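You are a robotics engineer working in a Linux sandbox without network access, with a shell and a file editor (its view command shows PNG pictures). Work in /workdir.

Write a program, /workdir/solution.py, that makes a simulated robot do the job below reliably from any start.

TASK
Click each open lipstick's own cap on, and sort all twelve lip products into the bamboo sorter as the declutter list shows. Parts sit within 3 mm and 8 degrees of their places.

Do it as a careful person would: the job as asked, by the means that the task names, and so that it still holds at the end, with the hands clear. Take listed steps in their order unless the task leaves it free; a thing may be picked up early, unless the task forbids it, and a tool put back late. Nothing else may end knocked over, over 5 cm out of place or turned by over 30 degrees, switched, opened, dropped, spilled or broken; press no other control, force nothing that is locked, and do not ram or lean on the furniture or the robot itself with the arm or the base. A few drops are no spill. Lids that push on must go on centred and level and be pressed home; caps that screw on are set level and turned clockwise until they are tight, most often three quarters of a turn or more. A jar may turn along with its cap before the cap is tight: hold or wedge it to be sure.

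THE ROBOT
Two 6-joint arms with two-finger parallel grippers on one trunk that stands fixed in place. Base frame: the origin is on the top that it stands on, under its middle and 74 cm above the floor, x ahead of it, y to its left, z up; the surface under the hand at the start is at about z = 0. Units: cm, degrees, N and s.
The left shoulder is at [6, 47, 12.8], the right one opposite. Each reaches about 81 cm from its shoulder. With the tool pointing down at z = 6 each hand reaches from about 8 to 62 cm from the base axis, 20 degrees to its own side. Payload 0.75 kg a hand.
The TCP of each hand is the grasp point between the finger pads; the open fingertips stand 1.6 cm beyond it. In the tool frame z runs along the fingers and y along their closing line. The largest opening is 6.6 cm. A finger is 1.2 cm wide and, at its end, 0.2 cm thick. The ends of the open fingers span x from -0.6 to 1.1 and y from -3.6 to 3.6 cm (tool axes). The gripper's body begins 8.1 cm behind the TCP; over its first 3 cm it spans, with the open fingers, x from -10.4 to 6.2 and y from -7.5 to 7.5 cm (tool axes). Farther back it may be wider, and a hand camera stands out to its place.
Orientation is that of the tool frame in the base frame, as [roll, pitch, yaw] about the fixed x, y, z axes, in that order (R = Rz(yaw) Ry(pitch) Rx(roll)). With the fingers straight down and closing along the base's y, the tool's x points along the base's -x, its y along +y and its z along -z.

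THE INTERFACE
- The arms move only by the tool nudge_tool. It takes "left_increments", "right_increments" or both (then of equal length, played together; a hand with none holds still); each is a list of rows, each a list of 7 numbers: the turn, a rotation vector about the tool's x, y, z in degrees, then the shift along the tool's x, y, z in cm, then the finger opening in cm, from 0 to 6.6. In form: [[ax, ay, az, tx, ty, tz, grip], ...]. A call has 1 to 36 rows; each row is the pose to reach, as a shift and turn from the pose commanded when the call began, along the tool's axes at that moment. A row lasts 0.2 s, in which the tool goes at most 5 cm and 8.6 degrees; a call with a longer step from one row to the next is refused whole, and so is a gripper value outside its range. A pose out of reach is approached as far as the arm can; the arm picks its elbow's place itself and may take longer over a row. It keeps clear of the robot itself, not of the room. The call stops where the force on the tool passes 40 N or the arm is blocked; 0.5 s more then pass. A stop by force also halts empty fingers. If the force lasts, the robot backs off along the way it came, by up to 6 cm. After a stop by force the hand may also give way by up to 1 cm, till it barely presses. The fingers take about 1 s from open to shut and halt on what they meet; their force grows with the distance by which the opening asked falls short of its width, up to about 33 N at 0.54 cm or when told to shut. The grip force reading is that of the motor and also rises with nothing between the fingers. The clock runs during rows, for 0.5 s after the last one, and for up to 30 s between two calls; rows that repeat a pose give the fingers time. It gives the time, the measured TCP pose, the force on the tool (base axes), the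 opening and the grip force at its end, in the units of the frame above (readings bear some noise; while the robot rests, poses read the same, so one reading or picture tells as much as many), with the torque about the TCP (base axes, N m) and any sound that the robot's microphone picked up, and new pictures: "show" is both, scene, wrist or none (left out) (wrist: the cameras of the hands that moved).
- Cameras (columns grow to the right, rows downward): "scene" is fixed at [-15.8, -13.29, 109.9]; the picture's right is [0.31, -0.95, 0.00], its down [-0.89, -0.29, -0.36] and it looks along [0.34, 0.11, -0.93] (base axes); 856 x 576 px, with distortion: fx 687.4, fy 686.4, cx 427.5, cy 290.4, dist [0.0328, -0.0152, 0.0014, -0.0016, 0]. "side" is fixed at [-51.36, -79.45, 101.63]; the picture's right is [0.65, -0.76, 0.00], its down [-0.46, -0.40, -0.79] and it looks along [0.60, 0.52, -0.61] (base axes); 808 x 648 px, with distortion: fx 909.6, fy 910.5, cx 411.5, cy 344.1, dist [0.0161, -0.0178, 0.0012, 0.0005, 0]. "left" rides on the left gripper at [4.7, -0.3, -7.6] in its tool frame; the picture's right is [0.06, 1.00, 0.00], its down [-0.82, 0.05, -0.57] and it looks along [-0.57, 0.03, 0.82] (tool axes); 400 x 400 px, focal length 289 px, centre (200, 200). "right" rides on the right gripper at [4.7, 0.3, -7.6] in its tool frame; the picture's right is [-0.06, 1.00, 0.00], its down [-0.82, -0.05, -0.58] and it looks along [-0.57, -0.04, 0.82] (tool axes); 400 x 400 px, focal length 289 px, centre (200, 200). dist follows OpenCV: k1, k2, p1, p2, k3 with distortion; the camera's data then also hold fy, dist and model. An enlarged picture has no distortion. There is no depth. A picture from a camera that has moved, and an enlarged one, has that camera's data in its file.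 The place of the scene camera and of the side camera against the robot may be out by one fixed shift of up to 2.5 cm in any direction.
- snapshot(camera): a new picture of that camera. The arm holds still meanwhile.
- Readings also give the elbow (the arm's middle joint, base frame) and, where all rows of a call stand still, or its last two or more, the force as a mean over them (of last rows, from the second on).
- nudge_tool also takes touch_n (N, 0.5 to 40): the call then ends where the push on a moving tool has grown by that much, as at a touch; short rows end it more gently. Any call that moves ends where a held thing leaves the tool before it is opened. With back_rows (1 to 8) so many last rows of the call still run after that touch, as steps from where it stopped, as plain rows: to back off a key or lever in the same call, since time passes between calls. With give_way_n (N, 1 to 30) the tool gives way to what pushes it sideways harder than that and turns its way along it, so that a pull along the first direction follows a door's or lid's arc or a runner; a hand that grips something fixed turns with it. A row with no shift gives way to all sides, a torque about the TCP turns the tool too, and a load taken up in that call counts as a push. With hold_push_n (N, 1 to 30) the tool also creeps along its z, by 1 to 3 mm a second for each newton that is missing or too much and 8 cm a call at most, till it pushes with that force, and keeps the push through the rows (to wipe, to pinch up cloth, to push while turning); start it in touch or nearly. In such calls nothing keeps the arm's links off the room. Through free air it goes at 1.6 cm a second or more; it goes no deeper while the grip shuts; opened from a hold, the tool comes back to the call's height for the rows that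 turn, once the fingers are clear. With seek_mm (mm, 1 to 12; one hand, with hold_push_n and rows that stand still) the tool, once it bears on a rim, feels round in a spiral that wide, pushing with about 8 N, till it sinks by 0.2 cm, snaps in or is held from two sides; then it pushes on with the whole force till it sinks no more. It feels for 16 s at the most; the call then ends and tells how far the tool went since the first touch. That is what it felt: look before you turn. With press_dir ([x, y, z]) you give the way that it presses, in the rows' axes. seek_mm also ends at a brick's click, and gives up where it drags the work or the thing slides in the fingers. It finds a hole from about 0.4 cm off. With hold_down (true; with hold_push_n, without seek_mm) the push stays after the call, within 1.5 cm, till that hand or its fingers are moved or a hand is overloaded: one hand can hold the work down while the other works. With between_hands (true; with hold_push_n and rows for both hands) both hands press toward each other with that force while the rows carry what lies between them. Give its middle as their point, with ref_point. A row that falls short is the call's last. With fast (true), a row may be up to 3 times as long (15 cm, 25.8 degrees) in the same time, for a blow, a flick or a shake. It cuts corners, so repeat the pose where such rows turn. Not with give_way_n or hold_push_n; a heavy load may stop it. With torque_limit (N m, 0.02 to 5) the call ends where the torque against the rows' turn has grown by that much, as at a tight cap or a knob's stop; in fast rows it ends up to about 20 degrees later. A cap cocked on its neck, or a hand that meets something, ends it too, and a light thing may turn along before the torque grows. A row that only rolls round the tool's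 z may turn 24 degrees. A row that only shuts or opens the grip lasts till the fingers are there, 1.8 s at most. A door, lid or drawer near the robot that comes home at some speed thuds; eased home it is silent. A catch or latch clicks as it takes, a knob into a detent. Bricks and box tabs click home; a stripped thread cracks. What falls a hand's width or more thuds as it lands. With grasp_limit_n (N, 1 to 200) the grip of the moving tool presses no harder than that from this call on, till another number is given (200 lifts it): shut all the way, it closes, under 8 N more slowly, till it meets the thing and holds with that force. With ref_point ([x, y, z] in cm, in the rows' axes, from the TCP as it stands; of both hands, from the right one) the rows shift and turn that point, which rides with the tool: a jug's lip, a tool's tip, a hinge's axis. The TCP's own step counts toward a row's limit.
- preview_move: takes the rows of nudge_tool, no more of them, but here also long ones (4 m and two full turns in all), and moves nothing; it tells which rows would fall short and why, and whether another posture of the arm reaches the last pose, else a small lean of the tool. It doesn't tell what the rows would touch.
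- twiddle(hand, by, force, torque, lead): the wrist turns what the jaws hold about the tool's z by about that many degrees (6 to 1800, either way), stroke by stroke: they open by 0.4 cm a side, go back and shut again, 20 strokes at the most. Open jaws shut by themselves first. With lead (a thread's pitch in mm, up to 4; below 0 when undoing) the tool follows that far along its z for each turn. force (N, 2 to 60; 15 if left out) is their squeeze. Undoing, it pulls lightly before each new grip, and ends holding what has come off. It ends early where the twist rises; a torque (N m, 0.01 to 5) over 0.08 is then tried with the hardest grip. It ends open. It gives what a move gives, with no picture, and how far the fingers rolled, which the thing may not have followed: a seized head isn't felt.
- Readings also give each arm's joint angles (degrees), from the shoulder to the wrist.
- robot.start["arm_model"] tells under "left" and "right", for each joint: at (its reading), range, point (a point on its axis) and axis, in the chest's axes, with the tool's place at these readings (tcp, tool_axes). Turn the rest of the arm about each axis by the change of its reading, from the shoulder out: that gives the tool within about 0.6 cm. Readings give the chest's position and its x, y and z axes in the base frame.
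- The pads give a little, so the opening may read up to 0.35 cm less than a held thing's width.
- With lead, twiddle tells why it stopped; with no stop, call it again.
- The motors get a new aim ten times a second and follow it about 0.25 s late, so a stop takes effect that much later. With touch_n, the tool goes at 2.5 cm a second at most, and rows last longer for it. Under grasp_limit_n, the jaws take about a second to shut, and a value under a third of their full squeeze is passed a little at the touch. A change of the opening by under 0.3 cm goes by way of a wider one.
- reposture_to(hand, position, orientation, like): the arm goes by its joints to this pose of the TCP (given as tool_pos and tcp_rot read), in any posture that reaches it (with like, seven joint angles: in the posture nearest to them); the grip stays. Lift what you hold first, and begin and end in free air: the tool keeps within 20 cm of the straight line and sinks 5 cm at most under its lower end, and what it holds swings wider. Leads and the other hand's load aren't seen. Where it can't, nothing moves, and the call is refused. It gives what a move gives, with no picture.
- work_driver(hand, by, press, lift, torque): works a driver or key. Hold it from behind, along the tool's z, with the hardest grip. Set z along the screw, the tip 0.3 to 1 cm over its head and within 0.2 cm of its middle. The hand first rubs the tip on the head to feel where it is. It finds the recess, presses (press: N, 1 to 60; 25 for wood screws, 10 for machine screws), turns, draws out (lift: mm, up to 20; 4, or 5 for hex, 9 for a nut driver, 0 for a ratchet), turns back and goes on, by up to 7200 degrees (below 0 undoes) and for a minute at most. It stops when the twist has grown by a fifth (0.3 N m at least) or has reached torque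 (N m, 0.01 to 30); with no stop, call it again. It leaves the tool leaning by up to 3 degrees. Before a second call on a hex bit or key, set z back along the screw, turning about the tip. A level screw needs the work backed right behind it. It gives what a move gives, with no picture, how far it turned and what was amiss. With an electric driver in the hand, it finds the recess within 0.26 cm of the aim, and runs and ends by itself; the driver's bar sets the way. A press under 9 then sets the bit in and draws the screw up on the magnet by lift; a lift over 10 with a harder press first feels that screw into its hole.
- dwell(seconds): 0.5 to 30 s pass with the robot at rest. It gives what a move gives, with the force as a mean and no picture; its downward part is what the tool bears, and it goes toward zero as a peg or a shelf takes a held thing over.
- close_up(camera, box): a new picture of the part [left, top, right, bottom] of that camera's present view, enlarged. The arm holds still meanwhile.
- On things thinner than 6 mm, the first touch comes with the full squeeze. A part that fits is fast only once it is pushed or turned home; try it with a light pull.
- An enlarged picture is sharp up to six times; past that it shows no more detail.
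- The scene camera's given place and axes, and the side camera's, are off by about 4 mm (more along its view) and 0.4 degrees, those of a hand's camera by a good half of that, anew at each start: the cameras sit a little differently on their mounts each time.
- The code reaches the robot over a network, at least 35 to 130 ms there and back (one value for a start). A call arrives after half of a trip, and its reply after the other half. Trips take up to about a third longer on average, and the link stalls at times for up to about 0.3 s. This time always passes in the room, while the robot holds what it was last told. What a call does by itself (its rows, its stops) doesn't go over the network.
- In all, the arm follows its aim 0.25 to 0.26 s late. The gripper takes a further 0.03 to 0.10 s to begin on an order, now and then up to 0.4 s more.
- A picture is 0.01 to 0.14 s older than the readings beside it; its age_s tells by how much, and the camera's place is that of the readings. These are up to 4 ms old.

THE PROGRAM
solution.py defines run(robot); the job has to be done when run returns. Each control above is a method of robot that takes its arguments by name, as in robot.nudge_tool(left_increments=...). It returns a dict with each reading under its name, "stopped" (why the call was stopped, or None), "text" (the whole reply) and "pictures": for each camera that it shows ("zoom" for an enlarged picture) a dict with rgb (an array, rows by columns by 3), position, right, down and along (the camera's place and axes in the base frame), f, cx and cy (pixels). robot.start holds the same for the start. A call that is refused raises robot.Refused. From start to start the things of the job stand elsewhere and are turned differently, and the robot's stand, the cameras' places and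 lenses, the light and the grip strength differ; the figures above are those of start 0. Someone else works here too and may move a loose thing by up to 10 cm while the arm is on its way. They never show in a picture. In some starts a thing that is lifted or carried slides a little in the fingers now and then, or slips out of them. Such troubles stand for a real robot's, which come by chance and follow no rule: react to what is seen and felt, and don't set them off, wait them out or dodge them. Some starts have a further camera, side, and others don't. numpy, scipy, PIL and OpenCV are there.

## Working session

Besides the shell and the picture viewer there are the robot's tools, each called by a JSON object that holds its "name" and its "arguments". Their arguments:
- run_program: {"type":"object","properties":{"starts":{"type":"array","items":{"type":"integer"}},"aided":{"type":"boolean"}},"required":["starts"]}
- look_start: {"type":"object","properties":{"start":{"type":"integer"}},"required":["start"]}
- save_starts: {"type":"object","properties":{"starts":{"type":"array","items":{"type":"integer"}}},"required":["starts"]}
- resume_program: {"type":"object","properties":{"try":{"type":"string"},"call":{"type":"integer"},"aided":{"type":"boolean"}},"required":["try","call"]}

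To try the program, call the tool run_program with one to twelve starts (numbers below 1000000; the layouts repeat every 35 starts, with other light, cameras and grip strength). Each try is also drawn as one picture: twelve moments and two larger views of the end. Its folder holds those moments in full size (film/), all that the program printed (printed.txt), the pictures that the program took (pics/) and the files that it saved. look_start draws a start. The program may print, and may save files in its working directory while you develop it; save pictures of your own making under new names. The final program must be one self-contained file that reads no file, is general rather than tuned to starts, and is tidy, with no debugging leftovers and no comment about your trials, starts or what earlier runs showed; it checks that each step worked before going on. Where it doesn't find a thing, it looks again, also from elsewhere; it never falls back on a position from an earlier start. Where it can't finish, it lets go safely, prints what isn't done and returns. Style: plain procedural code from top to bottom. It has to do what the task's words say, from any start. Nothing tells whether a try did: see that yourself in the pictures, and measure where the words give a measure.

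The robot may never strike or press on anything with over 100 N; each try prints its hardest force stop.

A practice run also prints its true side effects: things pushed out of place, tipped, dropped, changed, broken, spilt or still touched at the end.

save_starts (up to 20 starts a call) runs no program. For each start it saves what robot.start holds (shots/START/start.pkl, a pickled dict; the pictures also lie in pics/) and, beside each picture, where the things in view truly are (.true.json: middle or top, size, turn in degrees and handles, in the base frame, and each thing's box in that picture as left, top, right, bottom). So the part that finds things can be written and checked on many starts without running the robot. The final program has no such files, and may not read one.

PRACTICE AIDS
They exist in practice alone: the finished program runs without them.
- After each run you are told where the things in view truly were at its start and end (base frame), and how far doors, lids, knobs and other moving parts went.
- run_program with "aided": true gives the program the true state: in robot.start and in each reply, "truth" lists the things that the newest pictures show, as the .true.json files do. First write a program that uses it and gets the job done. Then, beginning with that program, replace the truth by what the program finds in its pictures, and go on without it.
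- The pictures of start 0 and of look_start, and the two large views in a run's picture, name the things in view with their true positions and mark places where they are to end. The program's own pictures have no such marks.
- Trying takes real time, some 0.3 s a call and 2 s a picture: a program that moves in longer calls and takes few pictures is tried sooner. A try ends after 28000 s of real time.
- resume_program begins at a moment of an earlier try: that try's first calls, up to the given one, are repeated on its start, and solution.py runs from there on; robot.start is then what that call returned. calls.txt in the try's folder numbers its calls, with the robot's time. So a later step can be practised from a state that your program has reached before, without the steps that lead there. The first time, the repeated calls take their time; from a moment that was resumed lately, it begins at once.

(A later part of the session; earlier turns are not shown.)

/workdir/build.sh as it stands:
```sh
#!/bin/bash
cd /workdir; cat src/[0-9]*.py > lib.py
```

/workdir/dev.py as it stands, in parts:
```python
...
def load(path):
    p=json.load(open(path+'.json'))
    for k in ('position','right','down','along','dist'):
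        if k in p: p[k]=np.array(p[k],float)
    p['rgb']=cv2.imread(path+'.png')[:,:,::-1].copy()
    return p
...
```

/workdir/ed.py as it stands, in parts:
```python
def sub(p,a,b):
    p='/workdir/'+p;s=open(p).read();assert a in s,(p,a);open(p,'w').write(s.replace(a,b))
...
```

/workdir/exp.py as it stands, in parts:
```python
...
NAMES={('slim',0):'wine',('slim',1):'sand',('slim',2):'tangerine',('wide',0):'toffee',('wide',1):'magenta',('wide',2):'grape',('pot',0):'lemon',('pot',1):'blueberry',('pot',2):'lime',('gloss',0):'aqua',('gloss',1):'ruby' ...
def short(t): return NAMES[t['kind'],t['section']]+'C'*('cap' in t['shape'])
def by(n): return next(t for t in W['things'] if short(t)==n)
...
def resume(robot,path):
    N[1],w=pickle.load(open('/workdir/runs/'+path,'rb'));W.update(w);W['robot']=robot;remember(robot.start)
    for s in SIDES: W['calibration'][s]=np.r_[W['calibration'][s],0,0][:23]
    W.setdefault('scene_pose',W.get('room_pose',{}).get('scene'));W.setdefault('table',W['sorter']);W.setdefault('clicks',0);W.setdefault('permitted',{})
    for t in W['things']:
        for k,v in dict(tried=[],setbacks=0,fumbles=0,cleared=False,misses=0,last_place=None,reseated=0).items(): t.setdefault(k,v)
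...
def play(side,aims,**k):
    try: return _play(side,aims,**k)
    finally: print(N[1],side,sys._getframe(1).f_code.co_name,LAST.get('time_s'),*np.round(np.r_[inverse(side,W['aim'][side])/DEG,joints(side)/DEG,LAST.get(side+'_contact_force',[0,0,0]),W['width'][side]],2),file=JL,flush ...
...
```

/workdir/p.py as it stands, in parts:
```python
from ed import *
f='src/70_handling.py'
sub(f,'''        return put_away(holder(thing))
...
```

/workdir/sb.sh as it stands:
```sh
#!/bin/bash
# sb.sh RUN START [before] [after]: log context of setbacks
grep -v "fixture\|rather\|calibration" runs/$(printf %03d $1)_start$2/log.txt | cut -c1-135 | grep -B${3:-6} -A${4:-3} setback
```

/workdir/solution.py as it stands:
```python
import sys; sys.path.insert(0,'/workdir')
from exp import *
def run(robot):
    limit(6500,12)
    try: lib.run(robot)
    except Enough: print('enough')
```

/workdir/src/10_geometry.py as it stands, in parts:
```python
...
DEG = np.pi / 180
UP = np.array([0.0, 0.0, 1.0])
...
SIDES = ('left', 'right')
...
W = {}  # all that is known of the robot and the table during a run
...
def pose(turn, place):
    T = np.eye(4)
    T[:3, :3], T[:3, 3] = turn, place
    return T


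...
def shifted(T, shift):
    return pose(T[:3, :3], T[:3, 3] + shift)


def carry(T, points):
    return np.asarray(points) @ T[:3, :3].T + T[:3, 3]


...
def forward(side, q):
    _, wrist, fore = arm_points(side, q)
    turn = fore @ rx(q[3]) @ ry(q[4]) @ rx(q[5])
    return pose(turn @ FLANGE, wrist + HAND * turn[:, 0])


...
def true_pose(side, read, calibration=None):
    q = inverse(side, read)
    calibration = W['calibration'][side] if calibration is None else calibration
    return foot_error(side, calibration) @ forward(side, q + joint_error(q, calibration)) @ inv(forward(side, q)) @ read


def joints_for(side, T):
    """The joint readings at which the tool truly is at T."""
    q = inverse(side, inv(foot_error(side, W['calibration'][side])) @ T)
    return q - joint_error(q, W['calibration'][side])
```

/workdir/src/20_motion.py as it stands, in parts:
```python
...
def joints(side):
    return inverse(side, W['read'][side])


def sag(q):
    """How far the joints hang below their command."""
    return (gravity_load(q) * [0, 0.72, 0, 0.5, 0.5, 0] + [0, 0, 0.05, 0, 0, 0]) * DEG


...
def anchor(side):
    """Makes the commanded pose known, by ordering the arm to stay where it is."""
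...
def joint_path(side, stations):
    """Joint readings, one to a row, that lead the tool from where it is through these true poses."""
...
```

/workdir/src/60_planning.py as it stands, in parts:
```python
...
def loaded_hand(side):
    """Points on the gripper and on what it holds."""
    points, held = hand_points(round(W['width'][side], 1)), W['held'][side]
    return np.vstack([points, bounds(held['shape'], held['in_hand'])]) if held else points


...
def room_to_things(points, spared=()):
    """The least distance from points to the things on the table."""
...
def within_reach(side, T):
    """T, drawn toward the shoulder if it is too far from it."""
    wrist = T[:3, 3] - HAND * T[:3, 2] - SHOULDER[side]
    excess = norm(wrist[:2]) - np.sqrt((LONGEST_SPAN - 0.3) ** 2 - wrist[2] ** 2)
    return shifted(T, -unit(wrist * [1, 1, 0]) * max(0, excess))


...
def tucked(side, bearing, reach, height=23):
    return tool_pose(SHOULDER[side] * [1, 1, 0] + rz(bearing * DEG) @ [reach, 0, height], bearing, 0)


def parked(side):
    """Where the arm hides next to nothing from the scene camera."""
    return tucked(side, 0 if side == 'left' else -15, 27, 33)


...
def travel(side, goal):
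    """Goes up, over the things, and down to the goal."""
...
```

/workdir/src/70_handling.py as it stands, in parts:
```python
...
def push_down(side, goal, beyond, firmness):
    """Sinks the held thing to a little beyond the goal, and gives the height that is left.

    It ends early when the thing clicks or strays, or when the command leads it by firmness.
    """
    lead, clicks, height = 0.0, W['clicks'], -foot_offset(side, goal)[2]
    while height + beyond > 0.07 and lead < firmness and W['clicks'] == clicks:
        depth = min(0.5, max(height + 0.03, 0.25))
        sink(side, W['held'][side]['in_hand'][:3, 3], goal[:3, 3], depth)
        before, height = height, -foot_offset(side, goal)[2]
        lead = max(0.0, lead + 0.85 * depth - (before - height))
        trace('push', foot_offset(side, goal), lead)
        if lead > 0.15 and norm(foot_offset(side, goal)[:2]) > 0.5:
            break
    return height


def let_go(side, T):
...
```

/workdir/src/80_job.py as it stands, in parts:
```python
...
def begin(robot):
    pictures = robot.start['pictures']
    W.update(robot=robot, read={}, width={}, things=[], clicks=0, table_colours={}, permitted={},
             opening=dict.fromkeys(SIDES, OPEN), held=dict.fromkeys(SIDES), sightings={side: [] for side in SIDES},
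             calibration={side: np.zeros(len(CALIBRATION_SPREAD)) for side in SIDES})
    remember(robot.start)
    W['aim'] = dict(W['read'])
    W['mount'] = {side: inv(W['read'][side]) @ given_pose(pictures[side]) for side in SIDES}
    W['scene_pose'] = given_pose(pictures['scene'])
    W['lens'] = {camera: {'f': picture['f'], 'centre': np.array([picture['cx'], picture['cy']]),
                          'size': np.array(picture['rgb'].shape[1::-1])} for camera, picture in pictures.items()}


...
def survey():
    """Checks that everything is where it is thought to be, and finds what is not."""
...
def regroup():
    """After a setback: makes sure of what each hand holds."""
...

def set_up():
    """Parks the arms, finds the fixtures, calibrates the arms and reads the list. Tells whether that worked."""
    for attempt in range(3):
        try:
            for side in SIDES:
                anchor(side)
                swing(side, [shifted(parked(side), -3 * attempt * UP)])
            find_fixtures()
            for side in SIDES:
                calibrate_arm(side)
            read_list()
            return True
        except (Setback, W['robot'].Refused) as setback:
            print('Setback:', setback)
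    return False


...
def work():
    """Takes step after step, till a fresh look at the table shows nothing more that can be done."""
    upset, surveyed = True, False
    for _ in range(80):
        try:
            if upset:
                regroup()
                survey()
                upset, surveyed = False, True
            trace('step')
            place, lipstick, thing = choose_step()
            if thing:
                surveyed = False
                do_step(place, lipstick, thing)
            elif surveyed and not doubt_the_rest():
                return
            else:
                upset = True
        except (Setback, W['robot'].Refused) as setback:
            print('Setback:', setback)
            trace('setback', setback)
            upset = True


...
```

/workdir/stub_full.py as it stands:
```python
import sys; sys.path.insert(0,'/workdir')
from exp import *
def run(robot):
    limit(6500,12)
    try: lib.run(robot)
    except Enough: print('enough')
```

```bash
cd /workdir && cp final.py solution.py; n=$(grep -n -m1 setback runs/056_start2134/log.txt | cut -d: -f1); sed -n "$((n-25)),$((n+12))p" runs/056_start2134/log.txt | cut -c1-260; ./sb.sh 56 2146 14 8 | cut -c1-200; cat src/20_motion.py
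```

```text
[214|438] !! nudge_tool None snap
[214|438] push [-0.02  0.1  -0.12] 0.13
[215|440] push [-0.02  0.18 -0.05] 0.14
[218|445] locate grape 0.75 0.78 [20.59 -3.97  0.  ] moved [ 0.01 -0.13 -0.  ]
[218|446] == plan tangerineC 4.76 left tilt 62.00 heading -12.68 [47.05 32.83  1.72] -> [21.5 11.5  0. ]
[220|452] locate tangerineC 0.88 0.81 [43.07 33.7   0.7 ] moved [-0.   -0.03  0.  ]
[220|452] mark 0.23 0.03
[222|455] locate tangerineC 0.93 0.83 [43.08 33.69  0.7 ] moved [ 0.   -0.01  0.  ]
[222|455] mark 0.41 0.02
[225|460] grip [-0.09  0.02 -0.09] [-0.4   0.7   0.39]
[226|462] width 1.34
[228|466] held tangerineC 0.92 0.87 change [-0.26  1.38  0.53  0.02 -0.03 -0.07]
[228|466] mark 1.16 0.07
[231|485] held tangerineC 0.93 0.66 change [ 0.2   1.76 -0.4  -0.04  0.02  0.08]
[231|485] askew [ 1.11 -0.52  0.  ]
[233|489] held tangerineC 0.90 0.85 change [-0.05 -0.53  0.09 -0.08  0.01  0.14]
[233|489] lined up [-0.03 -0.22  0.07] 0.80
[234|491] push [-0.01 -0.33 -0.15] 0.05
[235|493] push [-0.02 -0.32 -0.16] 0.26
[236|494] push [-0.06 -0.21 -0.16] 0.48
[237|495] held tangerineC 0.88 0.85 change [-0.2   0.03  0.38 -0.04  0.01  0.04]
[237|495] down [-0.06 -0.27 -0.17] 0.71
[240|501] locate tangerineC 0.84 0.66 [21.6  11.84  0.  ] moved [0.04 0.07 0.  ]
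[240|501] == plan tangerineC 0.00 left tilt 0.00 heading -72.00 [21.71 11.51  4.3 ] -> [35.36 33.02  5.28]
[241|503] !! short row 6 (row 6: joint 5 at its end (1 is at the shoulder); short by 0.8 cm and 0.0 degrees)
[242|504] setback the left arm did not follow
[247|509] !! short row 1 (row 1: joint 5 at its end (1 is at the shoulder); short by 1.0 cm and 0.0 degrees)
[248|510] setback the left arm did not follow
[253|517] !! short row 1 (row 1: joint 5 at its end (1 is at the shoulder); short by 1.1 cm and 0.0 degrees)
[254|518] setback the left arm did not follow
[259|524] !! short row 1 (row 1: joint 5 at its end (1 is at the shoulder); short by 1.2 cm and 0.0 degrees)
[260|525] setback the left arm did not follow
[265|530] !! short row 1 (row 1: joint 5 at its end (1 is at the shoulder); short by 1.1 cm and 0.0 degrees)
[266|531] setback the left arm did not follow
[271|536] !! short row 1 (row 1: joint 5 at its end (1 is at the shoulder); short by 1.2 cm and 0.0 degrees)
[272|537] setback the left arm did not follow
[277|542] !! short row 1 (row 1: joint 5 at its end (1 is at the shoulder); short by 1.7 cm and 0.0 degrees)
[278|543] setback the left arm did not follow
[345|801] held aqua 0.75 0.87 change [-0.29  0.25  0.01  0.01  0.   -0.03]
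[345|801] askew [-0.95 -0.04  0.27]
[346|803] hollow [ 0.03  0.08 -0.15 -0.04 -0.04  0.04] 0.97 225
[350|816] held aqua 0.74 0.87 change [-0.6   0.03  0.01  0.   -0.   -0.01]
[350|816] lined up [-0.07  0.07 -0.05] 1.14
[351|818] hollow [ 0.01  0.08 -0.1  -0.02 -0.02 -0.02] 0.93 261
[352|820] push [-0.06 -0.02 -0.84] 0.00
[353|822] push [-0.07  0.01 -0.32] 0.00
[354|823] push [-0.03 -0.04 -0.24] 0.22
[355|825] push [-0.03 -0.03 -0.23] 0.44
[356|828] push [-0.01 -0.   -0.21] 0.64
[357|830] held aqua 0.73 0.85 change [ 0.43  0.78 -0.04 -0.    0.   -0.01]
[357|830] down [-0.01 -0.02 -0.22] 1.55
[358|833] !! nudge_tool stopped in row 1 (left hand): the force on the tool passed its limit at 40 N (the readings are from after the s
[358|833] setback stopped in row 1 (left hand): the force on the tool passed its limit at 40 N (the readings are from after the stop); 
[372|873] checked
[373|877] seated the KEEP gloss -0.05 -0.16
[375|879] == plan ruby 2.06 right tilt 0.00 heading -13.83 [ 21.36 -46.81   2.5 ] -> [30.54  3.18  2.35]
[377|887] locate ruby 0.81 0.75 [ 21.81 -47.01   0.  ] moved [ 0.02 -0.09  0.  ]
[380|891] locate ruby 0.75 0.78 [ 21.83 -46.99  -0.  ] moved [ 0.02  0.02 -0.  ]
[383|899] grip [-0.02 -0.04  0.02] [0.13 0.07 0.39]
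[384|903] width 1.60
[386|908] held ruby 0.66 0.77 change [ 0.31 -0.07  0.4   0.01 -0.01  0.08]


# ---------------------------------------------------------------------------
# Moving
# ---------------------------------------------------------------------------

class Setback(Exception):
    """A step did not work out."""


def call(name, **arguments):
    """Calls the robot and keeps the readings of its reply."""
    reply = remember(getattr(W['robot'], name)(**arguments))
    W['clicks'] += any(sound in str(reply.get('heard')) for sound in ('snap', 'click'))
    return reply


def remember(reply):
    for side in SIDES:
        if side + '_tool_pos' in reply:
            turn = Rotation.from_euler('xyz', reply[side + '_tcp_rot'], degrees=True).as_matrix()
            W['read'][side] = pose(turn, reply[side + '_tool_pos'])
            W['width'][side] = reply[side + '_gripper_width']
    return reply


def tool(side):
    return true_pose(side, W['read'][side])


def joints(side):
    return inverse(side, W['read'][side])


def sag(q):
    """How far the joints hang below their command."""
    return (gravity_load(q) * [0, 0.72, 0, 0.5, 0.5, 0] + [0, 0, 0.05, 0, 0, 0]) * DEG


def friction(q):
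    """How far the joints trail behind their command."""
    return np.array([0.17, 0.1 + 0.6 * abs(gravity_load(q)[1]), 0.45, 0.2, 0.3, 0.3]) * DEG


def downward(side, q):
    """The way that each joint turns as the tool goes down; the waist, which does not turn, counts as going left."""
    return np.r_[1, np.where(inverse(side, shifted(forward(side, q), -UP)) >= q, 1, -1)[1:]]


def play(side, aims, step=4.5, hold=1, **options):
    """Commands the tool through these poses, as the arm reads them, and returns the last reply."""
    path, last = [], W['aim'][side]
    for aim in aims:
        change = untwist(inv(last) @ aim)
        count = int(np.ceil(max(norm(change[:3]) / 7.5, norm(change[3:]) / step, 1e-6)))
        path += [last @ twist(change * (i + 1) / count) for i in range(count)]
        last = aim
    path += [last] * hold
    for first in range(0, len(path), 36):
        part = path[first:first + 36]
        rows = [[*untwist(inv(W['aim'][side]) @ T).tolist(), W['opening'][side]] for T in part]
        reply = call('nudge_tool', **{side + '_increments': rows}, **options)
        W['aim'][side] = part[-1]
        behind = untwist(inv(W['read'][side]) @ part[-1])
        if reply['stopped']:
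            W['aim'].update(W['read'])
            raise Setback(reply['stopped'])
        astray = norm(behind[:3]) > 7 or norm(behind[3:]) > 4.5
        if astray or any('out of reach' in key for key in reply):  # the call has ended at the row that fell short
            anchor(side)
        if astray:
            raise Setback(f'the {side} arm did not follow')
    return reply


def anchor(side):
    """Makes the commanded pose known, by ordering the arm to stay where it is."""
    q = joints(side)
    aim = forward(side, q - sag(q))
    angles = Rotation.from_matrix(aim[:3, :3]).as_euler('xyz', degrees=True)
    try:
        call('reposture_to', hand=side, position=aim[:3, 3].tolist(), orientation=angles.tolist())
    except W['robot'].Refused:
        aim = W['read'][side]
    W['aim'][side] = aim


def set_opening(side, opening, **options):
    W['opening'][side] = float(np.clip(opening, 0, OPEN))
    return play(side, [W['aim'][side]], **options)


def straight(start, end, step=1.5):
    """Poses along a straight line, without the first."""
    change = untwist(inv(start) @ end)
    count = int(np.ceil(max(norm(change[:3]) / 5, norm(change[3:]) / step, 1e-6)))
    return [start @ twist(change * (i + 1) / count) for i in range(count)]


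def joint_path(side, stations):
    """Joint readings, one to a row, that lead the tool from where it is through these true poses."""
    path = [joints(side)]
    for T in stations:
        start, change = path[-1], joints_for(side, T) - path[-1]
        count = int(np.ceil(max((np.abs(change) / DEG / [3, 3, 4, 6, 6, 6.5]).max(), 1e-6)))
        path += [start + change * (i + 1) / count for i in range(count)]


def swing(side, stations):
    """Goes through true tool poses, with the command leading by the joints' sag and friction."""
    path = joint_path(side, stations)
    lead = inverse(side, W['aim'][side]) - path[0]
    direction, aims = np.clip((lead + sag(path[0])) / friction(path[0]), -1, 1), []
    for last, q in zip(path, path[1:]):
        direction = np.clip(direction + (q - last) / (0.08 * DEG), -1, 1)
        aims.append(forward(side, q - sag(q) + friction(q) * direction))
    return play(side, aims)


def lift(side, height):
    swing(side, [within_reach(side, T) for T in straight(tool(side), shifted(tool(side), height * UP), 0.8)])


def offset_from(side, point, goal):
    """From a point that rides on the tool to its goal."""
    return goal - carry(tool(side), point)


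def sink(side, point, goal, depth):
    """One step down, which also leans back toward the goal if the point has drifted."""
    aside = offset_from(side, point, goal) * [1, 1, 0]
    shift = unit(aside) * np.clip(0.7 * (norm(aside) - 0.08), 0, 0.15) - depth * UP
    return play(side, [shifted(W['aim'][side], shift)], step=0.6, hold=0)


def close_in(side, point, goal, tolerance):
    """Brings a point that rides on the tool to the goal. Tells whether it got within about the tolerance.

    The joints stick when they reverse. So every try backs off and comes in from above along the same
    line, without turning the tool, which leaves them all ready to go on straight down.
    """
    q = joints(side)
    run_up = arm_points(side, q - downward(side, q) * (2 * friction(q) + 0.35 * DEG))[1] - arm_points(side, q)[1]
    for attempt in range(7):
        offset = offset_from(side, point, goal)
        if attempt and norm(offset[:2]) < tolerance * (1 + 0.15 * (attempt - 1)) and abs(offset[2]) < 0.25:
            return True
        aim = shifted(W['aim'][side], offset * (1 if norm(offset) > 0.2 else 0.7))
        play(side, [shifted(aim, share * run_up) for share in (1, 0.9, 0.45, 0.17, 0.05, 0)], hold=0)
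    return norm(offset_from(side, point, goal)[:2]) < 0.25
```

View /workdir/runs/056_start2134/film.png

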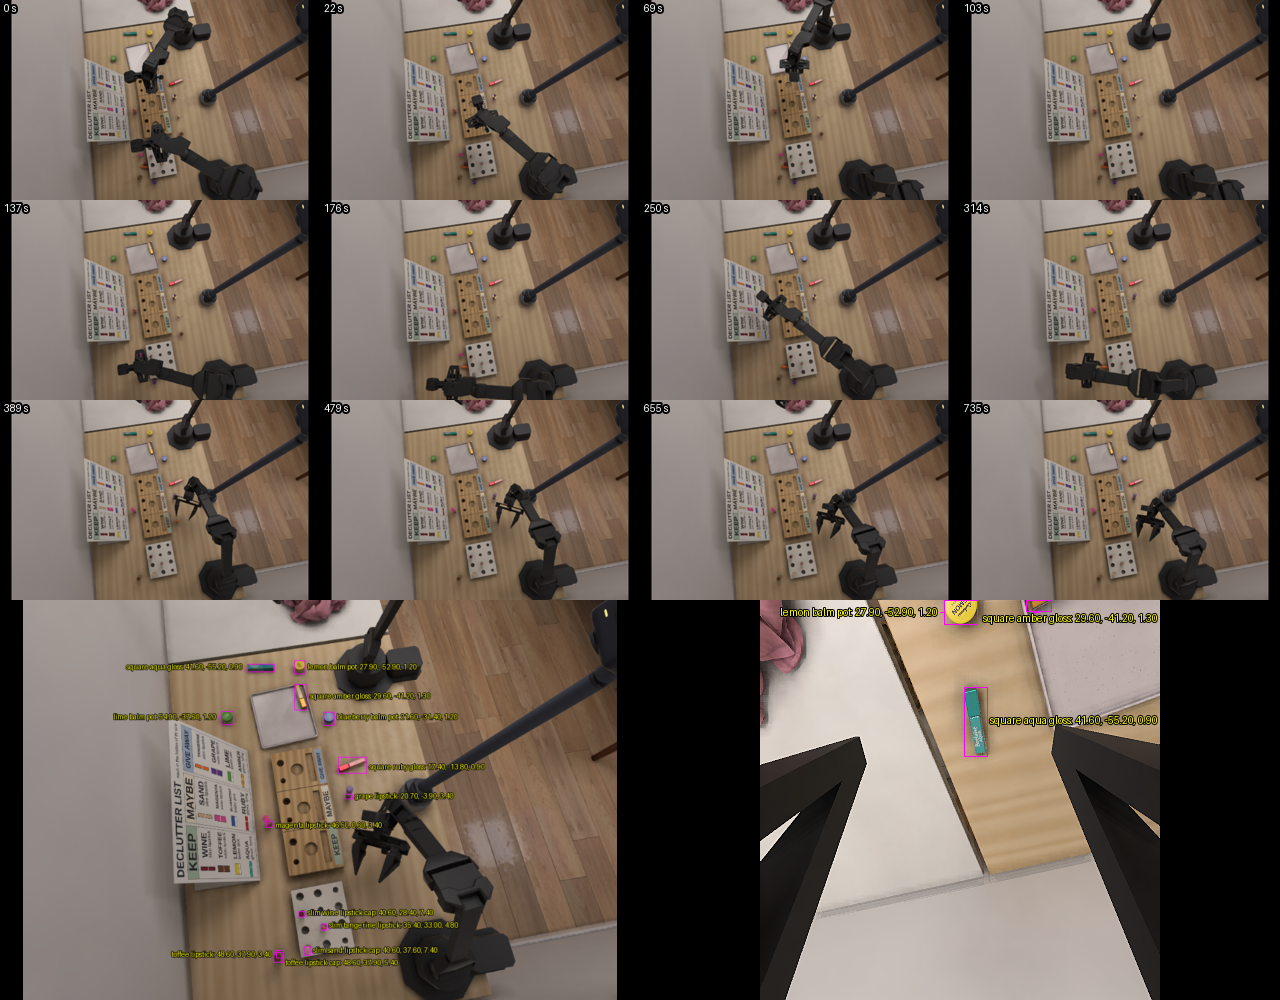

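```bash
cd /workdir && awk '$1>=229 && $1<=262' runs/056_start2134/joints.txt; echo; awk '$1>=346 && $1<=360' runs/056_start2146/joints.txt; sed -n 140,260p src/60_planning.py; cat src/10_geometry.py | sed -n 60,142p; python3 - <<'E'
import pickle,glob
s=pickle.load(open(sorted(glob.glob('shots/*/start.pkl'))[0],'rb'))
print(s['arm_model']['left'])
E
```

```text
230 left swing 333.8 -83.16 44.79 73.04 32.71 113.47 -146.0 -83.24 45.08 73.09 32.88 113.26 -145.59 0.3 -2.0 2.1 1.34
232 left close_in 335.8 -83.06 46.53 72.75 32.46 112.2 -146.76 -83.12 46.87 72.8 32.32 112.02 -146.54 -0.1 -2.7 2.1 1.34
234 left sink 336.8 -83.09 47.23 72.44 32.35 111.88 -147.01 -83.13 47.42 72.82 32.29 111.96 -146.66 -2.1 6.7 7.6 1.34
235 left sink 337.5 -83.11 47.77 71.91 32.33 111.89 -147.03 -83.15 47.57 72.65 32.39 112.16 -146.63 -2.1 8.8 11.1 1.34
236 left sink 338.3 -83.14 48.32 71.36 32.31 111.9 -147.05 -83.15 48.09 71.91 32.62 112.72 -146.54 -2.6 11.3 14.3 1.34
238 left set_opening 339.7 -83.14 48.32 71.36 32.31 111.9 -147.05 -83.12 48.66 71.83 32.12 111.59 -146.83 -1.2 2.0 1.5 2.34
239 left swing 341.7 -84.97 49.99 61.9 33.45 119.71 -142.77 -84.73 50.35 62.79 33.01 119.14 -142.92 -0.2 9.8 1.4 2.34
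242 left swing 344.6 -84.68 43.69 60.55 36.74 125.79 -136.43 -84.7 44.51 60.7 36.56 125.39 -136.38 -0.1 -0.6 1.2 2.63
244 left set_opening 346.4 -84.7 43.62 60.65 36.79 125.72 -136.38 -84.68 44.58 60.62 36.57 125.52 -136.37 -0.4 -0.7 -0.3 3.24
246 right set_opening 348.2 -15.98 -12.84 85.05 2.16 110.6 -2.72 -15.98 -12.49 85.17 2.14 110.53 -2.73 2.6 -0.5 4.0 5.18
248 left swing 349.8 -84.65 43.73 60.65 36.98 126.05 -135.95 -84.73 44.55 61.23 36.81 125.58 -136.06 0.5 -5.4 0.5 3.24
250 left set_opening 351.8 -84.73 43.66 61.18 37.05 125.92 -136.06 -84.69 44.54 61.53 36.78 125.57 -136.09 0.6 -5.1 0.5 3.86
252 right set_opening 353.8 -16.05 -12.91 85.29 2.26 110.54 -2.77 -16.04 -12.5 85.36 2.23 110.57 -2.75 2.5 0.2 2.0 5.81
254 left swing 355.4 -84.72 43.41 61.78 37.11 125.95 -135.81 -84.72 44.33 62.11 37.07 125.66 -135.85 -0.3 -4.6 0.1 3.86
256 left set_opening 357.4 -84.72 43.45 62.06 37.31 126.0 -135.85 -84.73 44.26 62.45 37.02 125.54 -135.94 0.1 -6.2 1.2 4.43
258 right set_opening 359.4 -16.04 -12.88 85.39 2.25 110.61 -2.75 -16.03 -12.54 85.56 2.23 110.5 -2.74 2.5 0.1 2.6 6.41
260 left swing 361.1 -84.71 42.99 62.71 37.28 126.0 -135.65 -84.7 43.97 63.01 37.06 125.71 -135.66 0.3 -5.6 -0.3 4.43
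262 left set_opening 363.1 -84.7 43.09 62.96 37.3 126.05 -135.66 -84.71 43.89 63.44 37.05 125.6 -135.75 -0.2 -7.5 0.5 5.04

347 left close_in 524.6 -50.94 14.56 104.2 1.62 62.9 39.11 -51.05 14.75 104.36 1.7 63.03 39.05 0.9 -1.3 2.4 1.61
348 left close_in 526.4 -50.86 14.69 104.11 1.62 62.86 39.19 -51.04 14.85 104.47 1.7 62.81 39.05 -0.5 -0.9 1.7 1.61
349 left close_in 528.2 -50.79 14.75 103.94 1.62 62.97 39.27 -50.93 15.07 103.97 1.7 63.1 39.16 0.1 -0.5 2.9 1.61
352 left sink 529.5 -50.78 15.18 104.37 1.63 62.1 39.24 -50.81 15.36 104.63 1.65 62.06 39.29 0.1 -1.3 2.4 1.61
353 left sink 530.3 -50.78 15.65 104.75 1.65 61.25 39.22 -50.86 15.95 104.88 1.73 61.3 39.18 0.3 -0.5 2.1 1.61
354 left sink 531.2 -50.78 15.99 105.01 1.66 60.65 39.2 -50.82 15.96 105.04 1.64 61.19 39.15 -1.5 2.4 12.4 1.62
355 left sink 532.1 -50.78 16.25 105.21 1.66 60.2 39.18 -50.85 15.89 105.17 1.66 60.99 39.12 -3.2 2.1 16.1 1.62
356 left sink 532.9 -50.78 16.51 105.39 1.67 59.75 39.17 -50.89 15.84 105.3 1.68 60.78 39.06 -4.2 3.8 19.2 1.62
358 left set_opening 534.1 -50.89 15.78 105.31 1.63 60.47 38.99 -50.89 15.78 105.31 1.63 60.47 38.99 -0.5 0.6 0.7 2.24
360 left set_opening 536.7 -50.89 15.12 105.26 1.64 60.48 38.99 -50.89 15.78 105.31 1.64 60.47 39.09 0.1 0.0 0.6 2.82


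def tucked(side, bearing, reach, height=23):
    return tool_pose(SHOULDER[side] * [1, 1, 0] + rz(bearing * DEG) @ [reach, 0, height], bearing, 0)


def parked(side):
    """Where the arm hides next to nothing from the scene camera."""
    return tucked(side, 0 if side == 'left' else -15, 27, 33)


def drawn_back(T, height):
    """T, raised by that much, and moved back so that the hand's camera still sees what was between the fingers."""
    lean = max(0, -T[2, 0])
    return shifted(T, height * (UP - unit(T[:3, 2] * [1, 1, 0]) * lean))


def route_room(side, stations):
    """The least clearance on the way through these poses."""
    least, points = 9.0, loaded_hand(side)
    for q in joint_path(side, stations)[1::2]:
        T = true_pose(side, forward(side, q))
        least = min(least, room_to_furniture(side, T, points[::2]))
    return least


def travel(side, goal):
    """Goes up, over the things, and down to the goal."""
    now = tool(side)
    bearings = [azimuth(T[:3, 3] - HAND * T[:3, 2] - SHOULDER[side]) for T in (now, goal)]
    up, over = raised(side, now), raised(side, shifted(goal, 1.5 * UP))
    rise, fall = ([within_reach(side, T) for T in line] for line in (straight(now, up), straight(over, goal)))
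    inward = [shifted(T, rz(bearing * DEG) @ [-7, 0, 3]) for T, bearing in zip((up, over), bearings)]
    detours = ([], [tucked(side, np.mean(bearings), 36)], inward, [tucked(side, bearing, 34) for bearing in bearings],
               [inward[0], *(tucked(side, bearing, 32) for bearing in bearings), inward[1]])
    best, most = None, -np.inf
    for detour in detours:
        room = route_room(side, [up, *detour, over]) if all(strain(side, T) < np.inf for T in detour) else -np.inf
        if room > most + 0.3 or best is None:
            best, most = detour, room
        if most > 1.8:
            break
    swing(side, [*rise, up, *best, over, over, *fall])


def park(side):
    if norm(tool(side)[:3, 3] - parked(side)[:3, 3]) > 3:
        travel(side, parked(side))


def holds(thing, goal):
    """The ways to hold a thing on its way to the goal, each as its cost and the tool's pose in the thing's frame."""
    shape, standing, options = thing['shape'], upright(thing['pose']), []
    tilts = TILTS if standing else STANDING_UP_TILTS if upright(goal) else LYING_TILTS
    if shape == 'gloss':
        shifts = {(-0.8, 0): 0, (1, 0): 1.5, (-2, 0): 2.0, (-0.8, 0.25): 2.5}
        if not sunk(goal):  # held by an end it droops, which does no harm where it is just laid down
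            shifts |= {(-0.8, -0.4): -0.2, (-2, -0.4): 1.0, (2.2, -0.4): 2.0, (-3.3, -0.4): 3.0, (3.3, -0.4): 3.5,
                       (-3.3, 0): 6.0, (3.3, 0): 6.5}
    elif standing:
        shifts = {(0, 0): 0, (0.4, 0): 2.5}
    else:
        shifts = {(0, 0): 0} if upright(goal) else {(0, 0): 0.5, (0, -1.2): 0, (0, -2.4): 0.5}
    for tilt, (across, up) in itertools.product(tilts, shifts):
        point = np.array([across, 0, HEIGHT[shape] - GRIP_DEPTH[shape] + up])
        if standing:
            point[2] += 0.6 * (np.cos(tilt * DEG) + abs(np.sin(tilt * DEG)) - 1)  # the fingertips stay as low
        else:
            point[0] = np.sign(tilt) * min(0, radius(shape) - 1.0)
        end_on = tilt < 0 and standing and 'cap' in shape  # the camera can hardly tell how such a cap leans
        options.append((tilts[tilt] + shifts[across, up] + end_on * (7 if goal[2, 3] > TRAY_RIM else 1),
                        tool_pose(point, 0, tilt) @ pose(np.eye(3), -GRIP)))
    return sorted(options, key=lambda option: option[0])


def spun(shape, T, hold):
    """The tool poses with this hold on a thing at T; they differ by turns that leave the thing looking the same."""
    spins = (0, 180) if shape == 'gloss' or not upright(T) else range(0, 360, 12)
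    return [T @ flat(0, 0, spin) @ hold for spin in spins]


def grasps(shape, T, hold):
    """The tool poses for taking a thing at T. For a gloss the hand may lean aside, as the fingers square it."""
    pivot = pose(np.eye(3), carry(hold, GRIP + [0, 0, 0.6]))
    return [grasp for lean in ((0, 18, -18, 27, -27) if shape == 'gloss' else (0,))
            for grasp in spun(shape, T, pivot @ pose(rx(lean * DEG), 0) @ inv(pivot) @ hold)]


def approach_opening(shape):
    return round(2 * radius(shape) + 1.2, 1)


def crowding(side, T, opening, spared, margin=0.2):
    """The cost of how near the hand comes to anything at T and above it; infinite if it lacks the margin."""
    hand = hand_points(opening)
    points = carry(T, hand)
    if points[:, 2].min() < 0:
        return np.inf
    room = min(room_to_things(points, spared), room_to_ground(points[points[:, 2] > points[:, 2].min() + 0.7])) - 0.05
    if room < margin or room_to_ground(points) < margin - 0.2:
        return np.inf
    for higher in (T, within_reach(side, shifted(T, 8 * UP)), within_reach(side, drawn_back(T, 8))):
        room = min(room, room_to_furniture(side, higher, hand) - 0.5)
    if room < margin or room_to_foot(side, T, hand) < 2.5 and not permitted(side, T, opening, margin):
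        return np.inf
    return 4 * max(0, 1 - (room - margin) / 1.2) ** 2


def best_pose(side, poses, opening, spared, headroom, budget=np.inf):
    """The cheapest of these tool poses, as (cost, pose). The arm must reach the headroom above it too."""
    best = (np.inf, None)
    for cost, i in sorted((strain(side, T), i) for i, T in enumerate(poses)):
        if cost >= min(best[0], budget):
            break
        cost = max(cost, strain(side, shifted(poses[i], headroom * UP)))
        if cost < min(best[0], budget):
            best = cheapest(best, (cost + crowding(side, poses[i], opening, spared), poses[i]))
    return best


def cheapest(*options):

def twist(x):
    """Pose from a rotation vector in degrees and a shift."""
    return pose(cv2.Rodrigues(np.asarray(x[:3], float) * DEG)[0], x[3:6])


def untwist(T):
    return np.r_[Rotation.from_matrix(T[:3, :3]).as_rotvec(degrees=True), T[:3, 3]]


def shifted(T, shift):
    return pose(T[:3, :3], T[:3, 3] + shift)


def carry(T, points):
    return np.asarray(points) @ T[:3, :3].T + T[:3, 3]


def tool_pose(place, heading, tilt):
    """Fingers down, leaning by tilt toward the heading; the hand camera looks that way too."""
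    return pose(rz(heading * DEG) @ ry(-tilt * DEG) @ np.diag([-1.0, 1, -1]), place)


def arm_points(side, q):
    """Elbow, wrist and the forearm's axes."""
    upper = rz(q[0]) @ ry(q[1])
    elbow = SHOULDER[side] + upper @ [6, 0, 30]
    fore = upper @ ry(q[2] - np.pi / 2)
    return elbow, elbow + FOREARM * fore[:, 0], fore


def forward(side, q):
    _, wrist, fore = arm_points(side, q)
    turn = fore @ rx(q[3]) @ ry(q[4]) @ rx(q[5])
    return pose(turn @ FLANGE, wrist + HAND * turn[:, 0])


def inverse(side, T):
    """Joint angles, elbow up and wrist unflipped; a stretched arm if T is too far away."""
    turn = T[:3, :3] @ FLANGE.T
    wrist = T[:3, 3] - HAND * turn[:, 0] - SHOULDER[side]
    waist, radius, span = np.arctan2(wrist[1], wrist[0]), np.hypot(*wrist[:2]), norm(wrist)
    cosine = (span ** 2 + UPPER_ARM ** 2 - FOREARM ** 2) / (2 * span * UPPER_ARM)
    upper = np.arctan2(wrist[2], radius) + np.arccos(min(cosine, 1))
    fore = np.arctan2(wrist[2] - UPPER_ARM * np.sin(upper), radius - UPPER_ARM * np.cos(upper))
    shoulder = np.pi / 2 - upper - UPPER_ARM_BEND
    M = (rz(waist) @ ry(-fore)).T @ turn
    return np.array([waist, shoulder, np.pi / 2 - shoulder - fore, np.arctan2(M[1, 0], -M[2, 0]),
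                     np.arccos(np.clip(M[0, 0], -1, 1)), np.arctan2(M[0, 1], M[0, 2])])


def gravity_load(q):
    """The weight's moment about each joint, in units of about its largest value."""
    elbow = (ry(q[1]) @ [6, 0, 30])[0]
    fore = ry(q[1] + q[2] - np.pi / 2)
    rolled = fore @ rx(q[3])
    hand = (rolled @ ry(q[4]))[:, 0]
    moment = np.array([-hand[1], hand[0], 0])
    outer = 1.35 * FOREARM * fore[0, 0] + 8 * hand[0]
    return np.array([0, (2.1 * elbow + outer) / 70, outer / 40, moment @ fore[:, 0], moment @ rolled[:, 1], 0])


def joint_error(q, calibration):
    """True joint angles less the ones read: zero offsets and bending under weight."""
    return (calibration[:6] + calibration[6:12] * gravity_load(q)) * DEG


def foot_error(side, calibration):
    """How the arm's foot is tilted and shifted against the table."""
    foot = flat(*SHOULDER[side][:2], 0)
    return foot @ twist([*calibration[21:], 0, *calibration[18:21]]) @ inv(foot)


def true_pose(side, read, calibration=None):
    q = inverse(side, read)
    calibration = W['calibration'][side] if calibration is None else calibration
    return foot_error(side, calibration) @ forward(side, q + joint_error(q, calibration)) @ inv(forward(side, q)) @ read


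def joints_for(side, T):
    """The joint readings at which the tool truly is at T."""
    q = inverse(side, inv(foot_error(side, W['calibration'][side])) @ T)
    return q - joint_error(q, W['calibration'][side])
{'at': [11.7, -11.68, 0.0, 83.87, -0.08, 108.62, 11.61], 'range': [[-175.0, 175.0], [-104.0, 70.0], [0.0, 0.0], [2.0, 178.0], [-175.0, 175.0], [-105.0, 126.0], [-175.0, 175.0]], 'point': [[6.0, 47.0, -4.8], [6.0, 47.0, 0.0], [6.0, 47.0, 0.0], [5.76, 47.05, 30.59], [24.41, 43.19, 36.71], [33.73, 41.26, 39.77], [33.59, 41.3, 29.29]], 'axis': [[0.0, 0.0, -1.0], [0.2028, 0.9792, 0.0], [0.0, 0.0, 0.0], [0.2028, 0.9792, 0.0], [-0.9323, 0.1931, -0.3059], [0.2024, 0.9793, 0.0014], [0.0134, -0.0042, 0.9999]], 'slides': [False, False, False, False, False, False, False], 'tcp': [33.47, 41.34, 19.79], 'tool_axes': [[-0.9999, 0.0003, 0.0126], [0.0003, 1.0, 0.0042], [-0.0126, 0.0042, -0.9999]]}
```

```bash
cd /workdir && sed -n 1,58p src/10_geometry.py && python3 - <<'E'
from ed import *
sub('src/20_motion.py',"""        start, change = path[-1], joints_for(side, T) - path[-1]
""","""        start, change = path[-1], np.clip(joints_for(side, T), *W['joint_limits'][side]) - path[-1]
""")
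sub('src/80_job.py',"""    W['aim'] = dict(W['read'])
""","""    W['aim'] = dict(W['read'])
    W['joint_limits'] = {side: (np.delete(robot.start['arm_model'][side]['range'], 2, 0) + [2, -2]).T * DEG
                         for side in SIDES}
""")
sub('src/60_planning.py','''    """T, drawn toward the shoulder if it is too far from it."""
''','''    """T, leaned if it bends the wrist too much, and drawn toward the shoulder if it is too far from it."""
    for _ in range(12):
        q = joints_for(side, T)
        if q[4] < W['joint_limits'][side][1, 4]:
            break
        q[4] = W['joint_limits'][side][1, 4] - DEG
        T = pose(true_pose(side, forward(side, q))[:3, :3], T[:3, 3])
''')
sub('src/70_handling.py',"""            break
    return height
""","""            break
    if lead > 0.35 and W['clicks'] == clicks:
        play(side, [shifted(W['aim'][side], (lead - 0.15) * UP)], hold=0)
    return height
""")
sub('src/70_handling.py',"""or when the command leads it by firmness.
""","""or when the command leads it by firmness; then it eases off.
""")
sub('src/80_job.py','''def set_up():''','''def free_arms():
    """When the usual way up keeps failing, lets the robot find its own way to postures high over the table."""
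    for side in SIDES:
        T = tucked(side, np.clip(joints(side)[0] / DEG, -70, 70), 32, 30)
        reposture(side, T)


def set_up():''')
sub('src/20_motion.py','''def anchor(side):
    """Makes the commanded pose known, by ordering the arm to stay where it is."""
    q = joints(side)
    aim = forward(side, q - sag(q))
    angles''','''def anchor(side):
    """Makes the commanded pose known, by ordering the arm to stay where it is."""
    q = joints(side)
    reposture(side, forward(side, q - sag(q)))


def reposture(side, aim):
    angles''')
sub('src/80_job.py',"""        T = tucked(side, np.clip(joints(side)[0] / DEG, -70, 70), 32, 30)
        reposture(side, T)
""","""        reposture(side, tucked(side, np.clip(joints(side)[0] / DEG, -70, 70), 32, 30))
""")
sub('src/80_job.py',"""    upset, surveyed = True, False
    for _ in range(80):
        try:
            if upset:
                regroup()
                survey()
                upset, surveyed = False, True
""","""    upset, surveyed, stalls = True, False, 0
    for _ in range(80):
        try:
            if upset:
                stalls += 1
                if stalls > 9:
                    return
                if stalls > 3:
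                    free_arms()
                regroup()
                survey()
                upset, surveyed, stalls = False, True, 0
""")
sub('exp.py',"W.setdefault('permitted',{})","W.setdefault('permitted',{});W.setdefault('joint_limits',JLIM)")
sub('exp.py',"def short(t)","JLIM={s:(np.array([[-175,175],[-104,70],[2,178],[-175,175],[-105,126],[-175,175.]])+[2,-2]).T*DEG for s in SIDES}\ndef short(t)")
sub('offl.py',"[1])\n","[1],joint_limits=JLIM)\n")
E
./build.sh; cat > t_j5.py <<'E'
from offl import *
load('056_start2134/s240.pkl')
def fake(side,stations):
    P=joint_path(side,stations)
    for q in P[:22]:
        T=true_pose(side,forward(side,q));print((q/DEG).round(0),T[:3,3],carry(T,loaded_hand(side))[:,2].min().round(1),round(room_to_things(carry(T,loaded_hand(side))),1))
    print(len(P))
lib.swing=fake
travel('left',parked('left'))
E
python3 t_j5.py; cat runs/05[3-6]*/joints.txt | awk '{for(i=5;i<=10;i++){if(NR==1||$i<lo[i])lo[i]=$i;if(NR==1||$i>hi[i])hi[i]=$i}}END{for(i=5;i<=10;i++)print lo[i],hi[i]}'; cat runs/05[3-6]*/joints.txt | grep -v 2134 | awk '$9>122' | wc -l
```

```text
import functools
import itertools

import cv2
import numpy as np
from scipy.optimize import least_squares
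from scipy.spatial.transform import Rotation

# ---------------------------------------------------------------------------
# Geometry and kinematics
# ---------------------------------------------------------------------------

DEG = np.pi / 180
UP = np.array([0.0, 0.0, 1.0])
CORNERS = np.array(list(itertools.product((-1, 1), repeat=3)))
SIDES = ('left', 'right')
SHOULDER = {'left': np.array([6.0, 47.0, 12.8]), 'right': np.array([6.0, -47.0, 12.8])}
UPPER_ARM, UPPER_ARM_BEND, FOREARM, HAND = np.hypot(6, 30), np.arctan2(6, 30), 30.0, 20.0
FLANGE = np.array([[0, 0, 1], [0, 1, 0], [-1, 0, 0.0]])
OPEN = 6.6
inv = np.linalg.inv
norm = np.linalg.norm

W = {}  # all that is known of the robot and the table during a run


def other_side(side):
    return SIDES[side == 'left']


def rx(a):
    return np.array([[1, 0, 0], [0, np.cos(a), -np.sin(a)], [0, np.sin(a), np.cos(a)]])


def ry(a):
    return np.array([[np.cos(a), 0, np.sin(a)], [0, 1, 0], [-np.sin(a), 0, np.cos(a)]])


def rz(a):
    return np.array([[np.cos(a), -np.sin(a), 0], [np.sin(a), np.cos(a), 0], [0, 0, 1]])


def unit(v):
    return v / (norm(v, axis=-1, keepdims=True) + 1e-12)


def azimuth(v):
    return np.arctan2(v[1], v[0]) / DEG


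def pose(turn, place):
    T = np.eye(4)
    T[:3, :3], T[:3, 3] = turn, place
    return T


def flat(x, y, yaw, z=0.0):
    return pose(rz(yaw * DEG), [x, y, z])
[ -85.   50.   63.   33.  119. -143.] [19.59  8.29  6.35] 3.5 0.9
[ -85.   49.   63.   33.  120. -142.] [19.59  8.29  7.61] 4.8 2.1
[ -85.   47.   63.   34.  120. -141.] [19.59  8.29  8.87] 6.1 3.2
[ -85.   46.   63.   35.  121. -140.] [19.59  8.29 10.12] 7.5 4.9
[ -85.   44.   63.   35.  121. -139.] [19.59  8.29 11.38] 8.8 5.2
[ -85.   43.   63.   36.  122. -138.] [19.59  8.29 12.64] 10.1 5.8
[ -85.   42.   62.   36.  123. -137.] [19.59  8.29 13.89] 11.4 9.0
[ -85.   42.   62.   36.  123. -137.] [19.59  8.29 13.89] 11.4 9.0
[ -82.   40.   63.   35.  122. -132.] [21.28  9.19 14.72] 12.5 9.0
[ -79.   38.   64.   34.  122. -127.] [22.91 10.17 15.55] 13.6 9.0
[ -76.   36.   64.   32.  122. -123.] [24.46 11.25 16.37] 14.4 9.0
[ -73.   34.   65.   31.  121. -118.] [25.94 12.4  17.18] 15.1 9.0
[ -70.   32.   66.   30.  121. -113.] [27.33 13.62 17.98] 15.8 9.0
[ -67.   30.   66.   28.  120. -109.] [28.63 14.9  18.78] 16.6 9.0
[ -64.   28.   67.   27.  120. -104.] [29.84 16.25 19.57] 17.3 9.0
[-61.  26.  68.  26. 120. -99.] [30.96 17.64 20.35] 18.1 9.0
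[-59.  24.  68.  24. 119. -94.] [31.98 19.08 21.12] 18.8 9.0
[-56.  23.  69.  23. 119. -90.] [32.91 20.56 21.88] 19.6 9.0
[-53.  21.  70.  22. 118. -85.] [33.74 22.07 22.64] 20.3 9.0
[-50.  19.  70.  21. 118. -80.] [34.46 23.6  23.38] 21.1 9.0
[-47.  17.  71.  19. 117. -76.] [35.09 25.15 24.12] 21.8 9.0
[-44.  15.  72.  18. 117. -71.] [35.62 26.71 24.85] 22.6 9.0
40
-89.4 96.54
-39.35 57.86
21.35 157.03
-57.62 60.81
19.52 126.17
-155.85 154.49
148
```

```bash
cd /workdir && python3 mkfinal.py; cp stub_full.py solution.py; ./sb.sh 56 2142 5 7 | cut -c1-150
```

```text
undefined set() lines 2282 long 0
[236|461] width 1.90
[238|465] held grapeC 0.85 0.94 change [-0.2  -0.17  0.06 -0.03 -0.04  0.02]
[240|478] held grapeC 0.77 0.94 change [ 0.05  0.19 -0.02  0.    0.    0.  ]
[240|478] askew [-0.55 -0.4   0.  ]
[241|479] locate grape 0.01 0.67 [22.92  3.06  0.  ] moved [-0.06 -0.01  0.  ]
[241|479] setback the GIVE AWAY wide lipstick is not where it was
[244|484] held grapeC 0.73 0.96 change [-0.03  0.03 -0.02 -0.   -0.    0.01]
[256|513] checked grape:NONE grapeC:held
[257|518] borne grape 0.83 0.74 [22.98  3.07  0.  ] 
[257|518] found scene grapeC:held
[257|518] == plan grapeC 0.04 left -> [22.98  3.07  3.6 ]
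[259|530] held grapeC 0.73 0.93 change [ 0.1   0.02 -0.01  0.    0.   -0.01]
[259|530] askew [-0.52 -0.57  0.  ]
--
[291|590] width 1.61
[293|593] held aqua 0.70 0.58 change [ 1.19  0.09  0.77  0.03  0.01 -0.11]
[294|595] held aqua 0.63 0.72 change [ 0.59 -2.68  0.83 -0.2  -0.04  0.47]
[295|596] held aqua 0.67 0.67 change [ 0.34  0.14  0.21  0.01 -0.01 -0.  ]
[296|598] !! nudge_tool stopped in row 10 (right hand): the held thing left the tool; the commanded pose is now the measured one None
[296|598] setback stopped in row 10 (right hand): the held thing left the tool; the commanded pose is now the measured one
[310|616] checked aqua:NONE
[310|619] found scene
[310|619] == plan aqua 4.54 right tilt 30.00 heading 59.72 [ 29.96 -31.59   3.16] -> [30.53 11.01  2.35]
[312|628] locate aqua 0.78 0.71 [ 30.4  -30.67   0.4 ] moved [-0.07  0.05 -0.  ]
[314|630] locate aqua 0.75 0.68 [ 30.39 -30.66   0.4 ] moved [-0.01  0.01  0.  ]
[317|634] grip [-0.09 -0.07 -0.03] [-0.17  0.55  0.07]
[318|636] width 1.62
--
[445|992] askew [ 1.81 -0.27  0.  ]
[447|998] held blueberry 0.93 0.84 change [ 0.05  0.12 -0.02  0.    0.01 -0.02]
[447|998] askew [ 0.83 -0.58  0.  ]
[448|999] hollow [ 0.07 -0.06  0.1   0.    0.01  0.12] 0.81 403
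[449|1002] !! nudge_tool stopped in row 4 (right hand): the held thing left the tool; the commanded pose is now the measured one None
[449|1002] setback stopped in row 4 (right hand): the held thing left the tool; the commanded pose is now the measured one
[463|1037] checked blueberry:NONE
[463|1038] found scene
[464|1042] seated the KEEP gloss 0.09 -0.04
[465|1045] seated the MAYBE gloss 0.08 -0.09
[466|1048] seated the GIVE AWAY gloss -0.08 0.05
[466|1048] == plan lime 0.35 right tilt 0.00 heading 84.00 [ 28.57 -36.51   3.35] -> [ 35.04 -14.59   2.1 ]
[468|1054] locate lime 0.93 0.68 [ 28.48 -36.94   0.4 ] moved [-0.05 -0.08 -0.  ]
```

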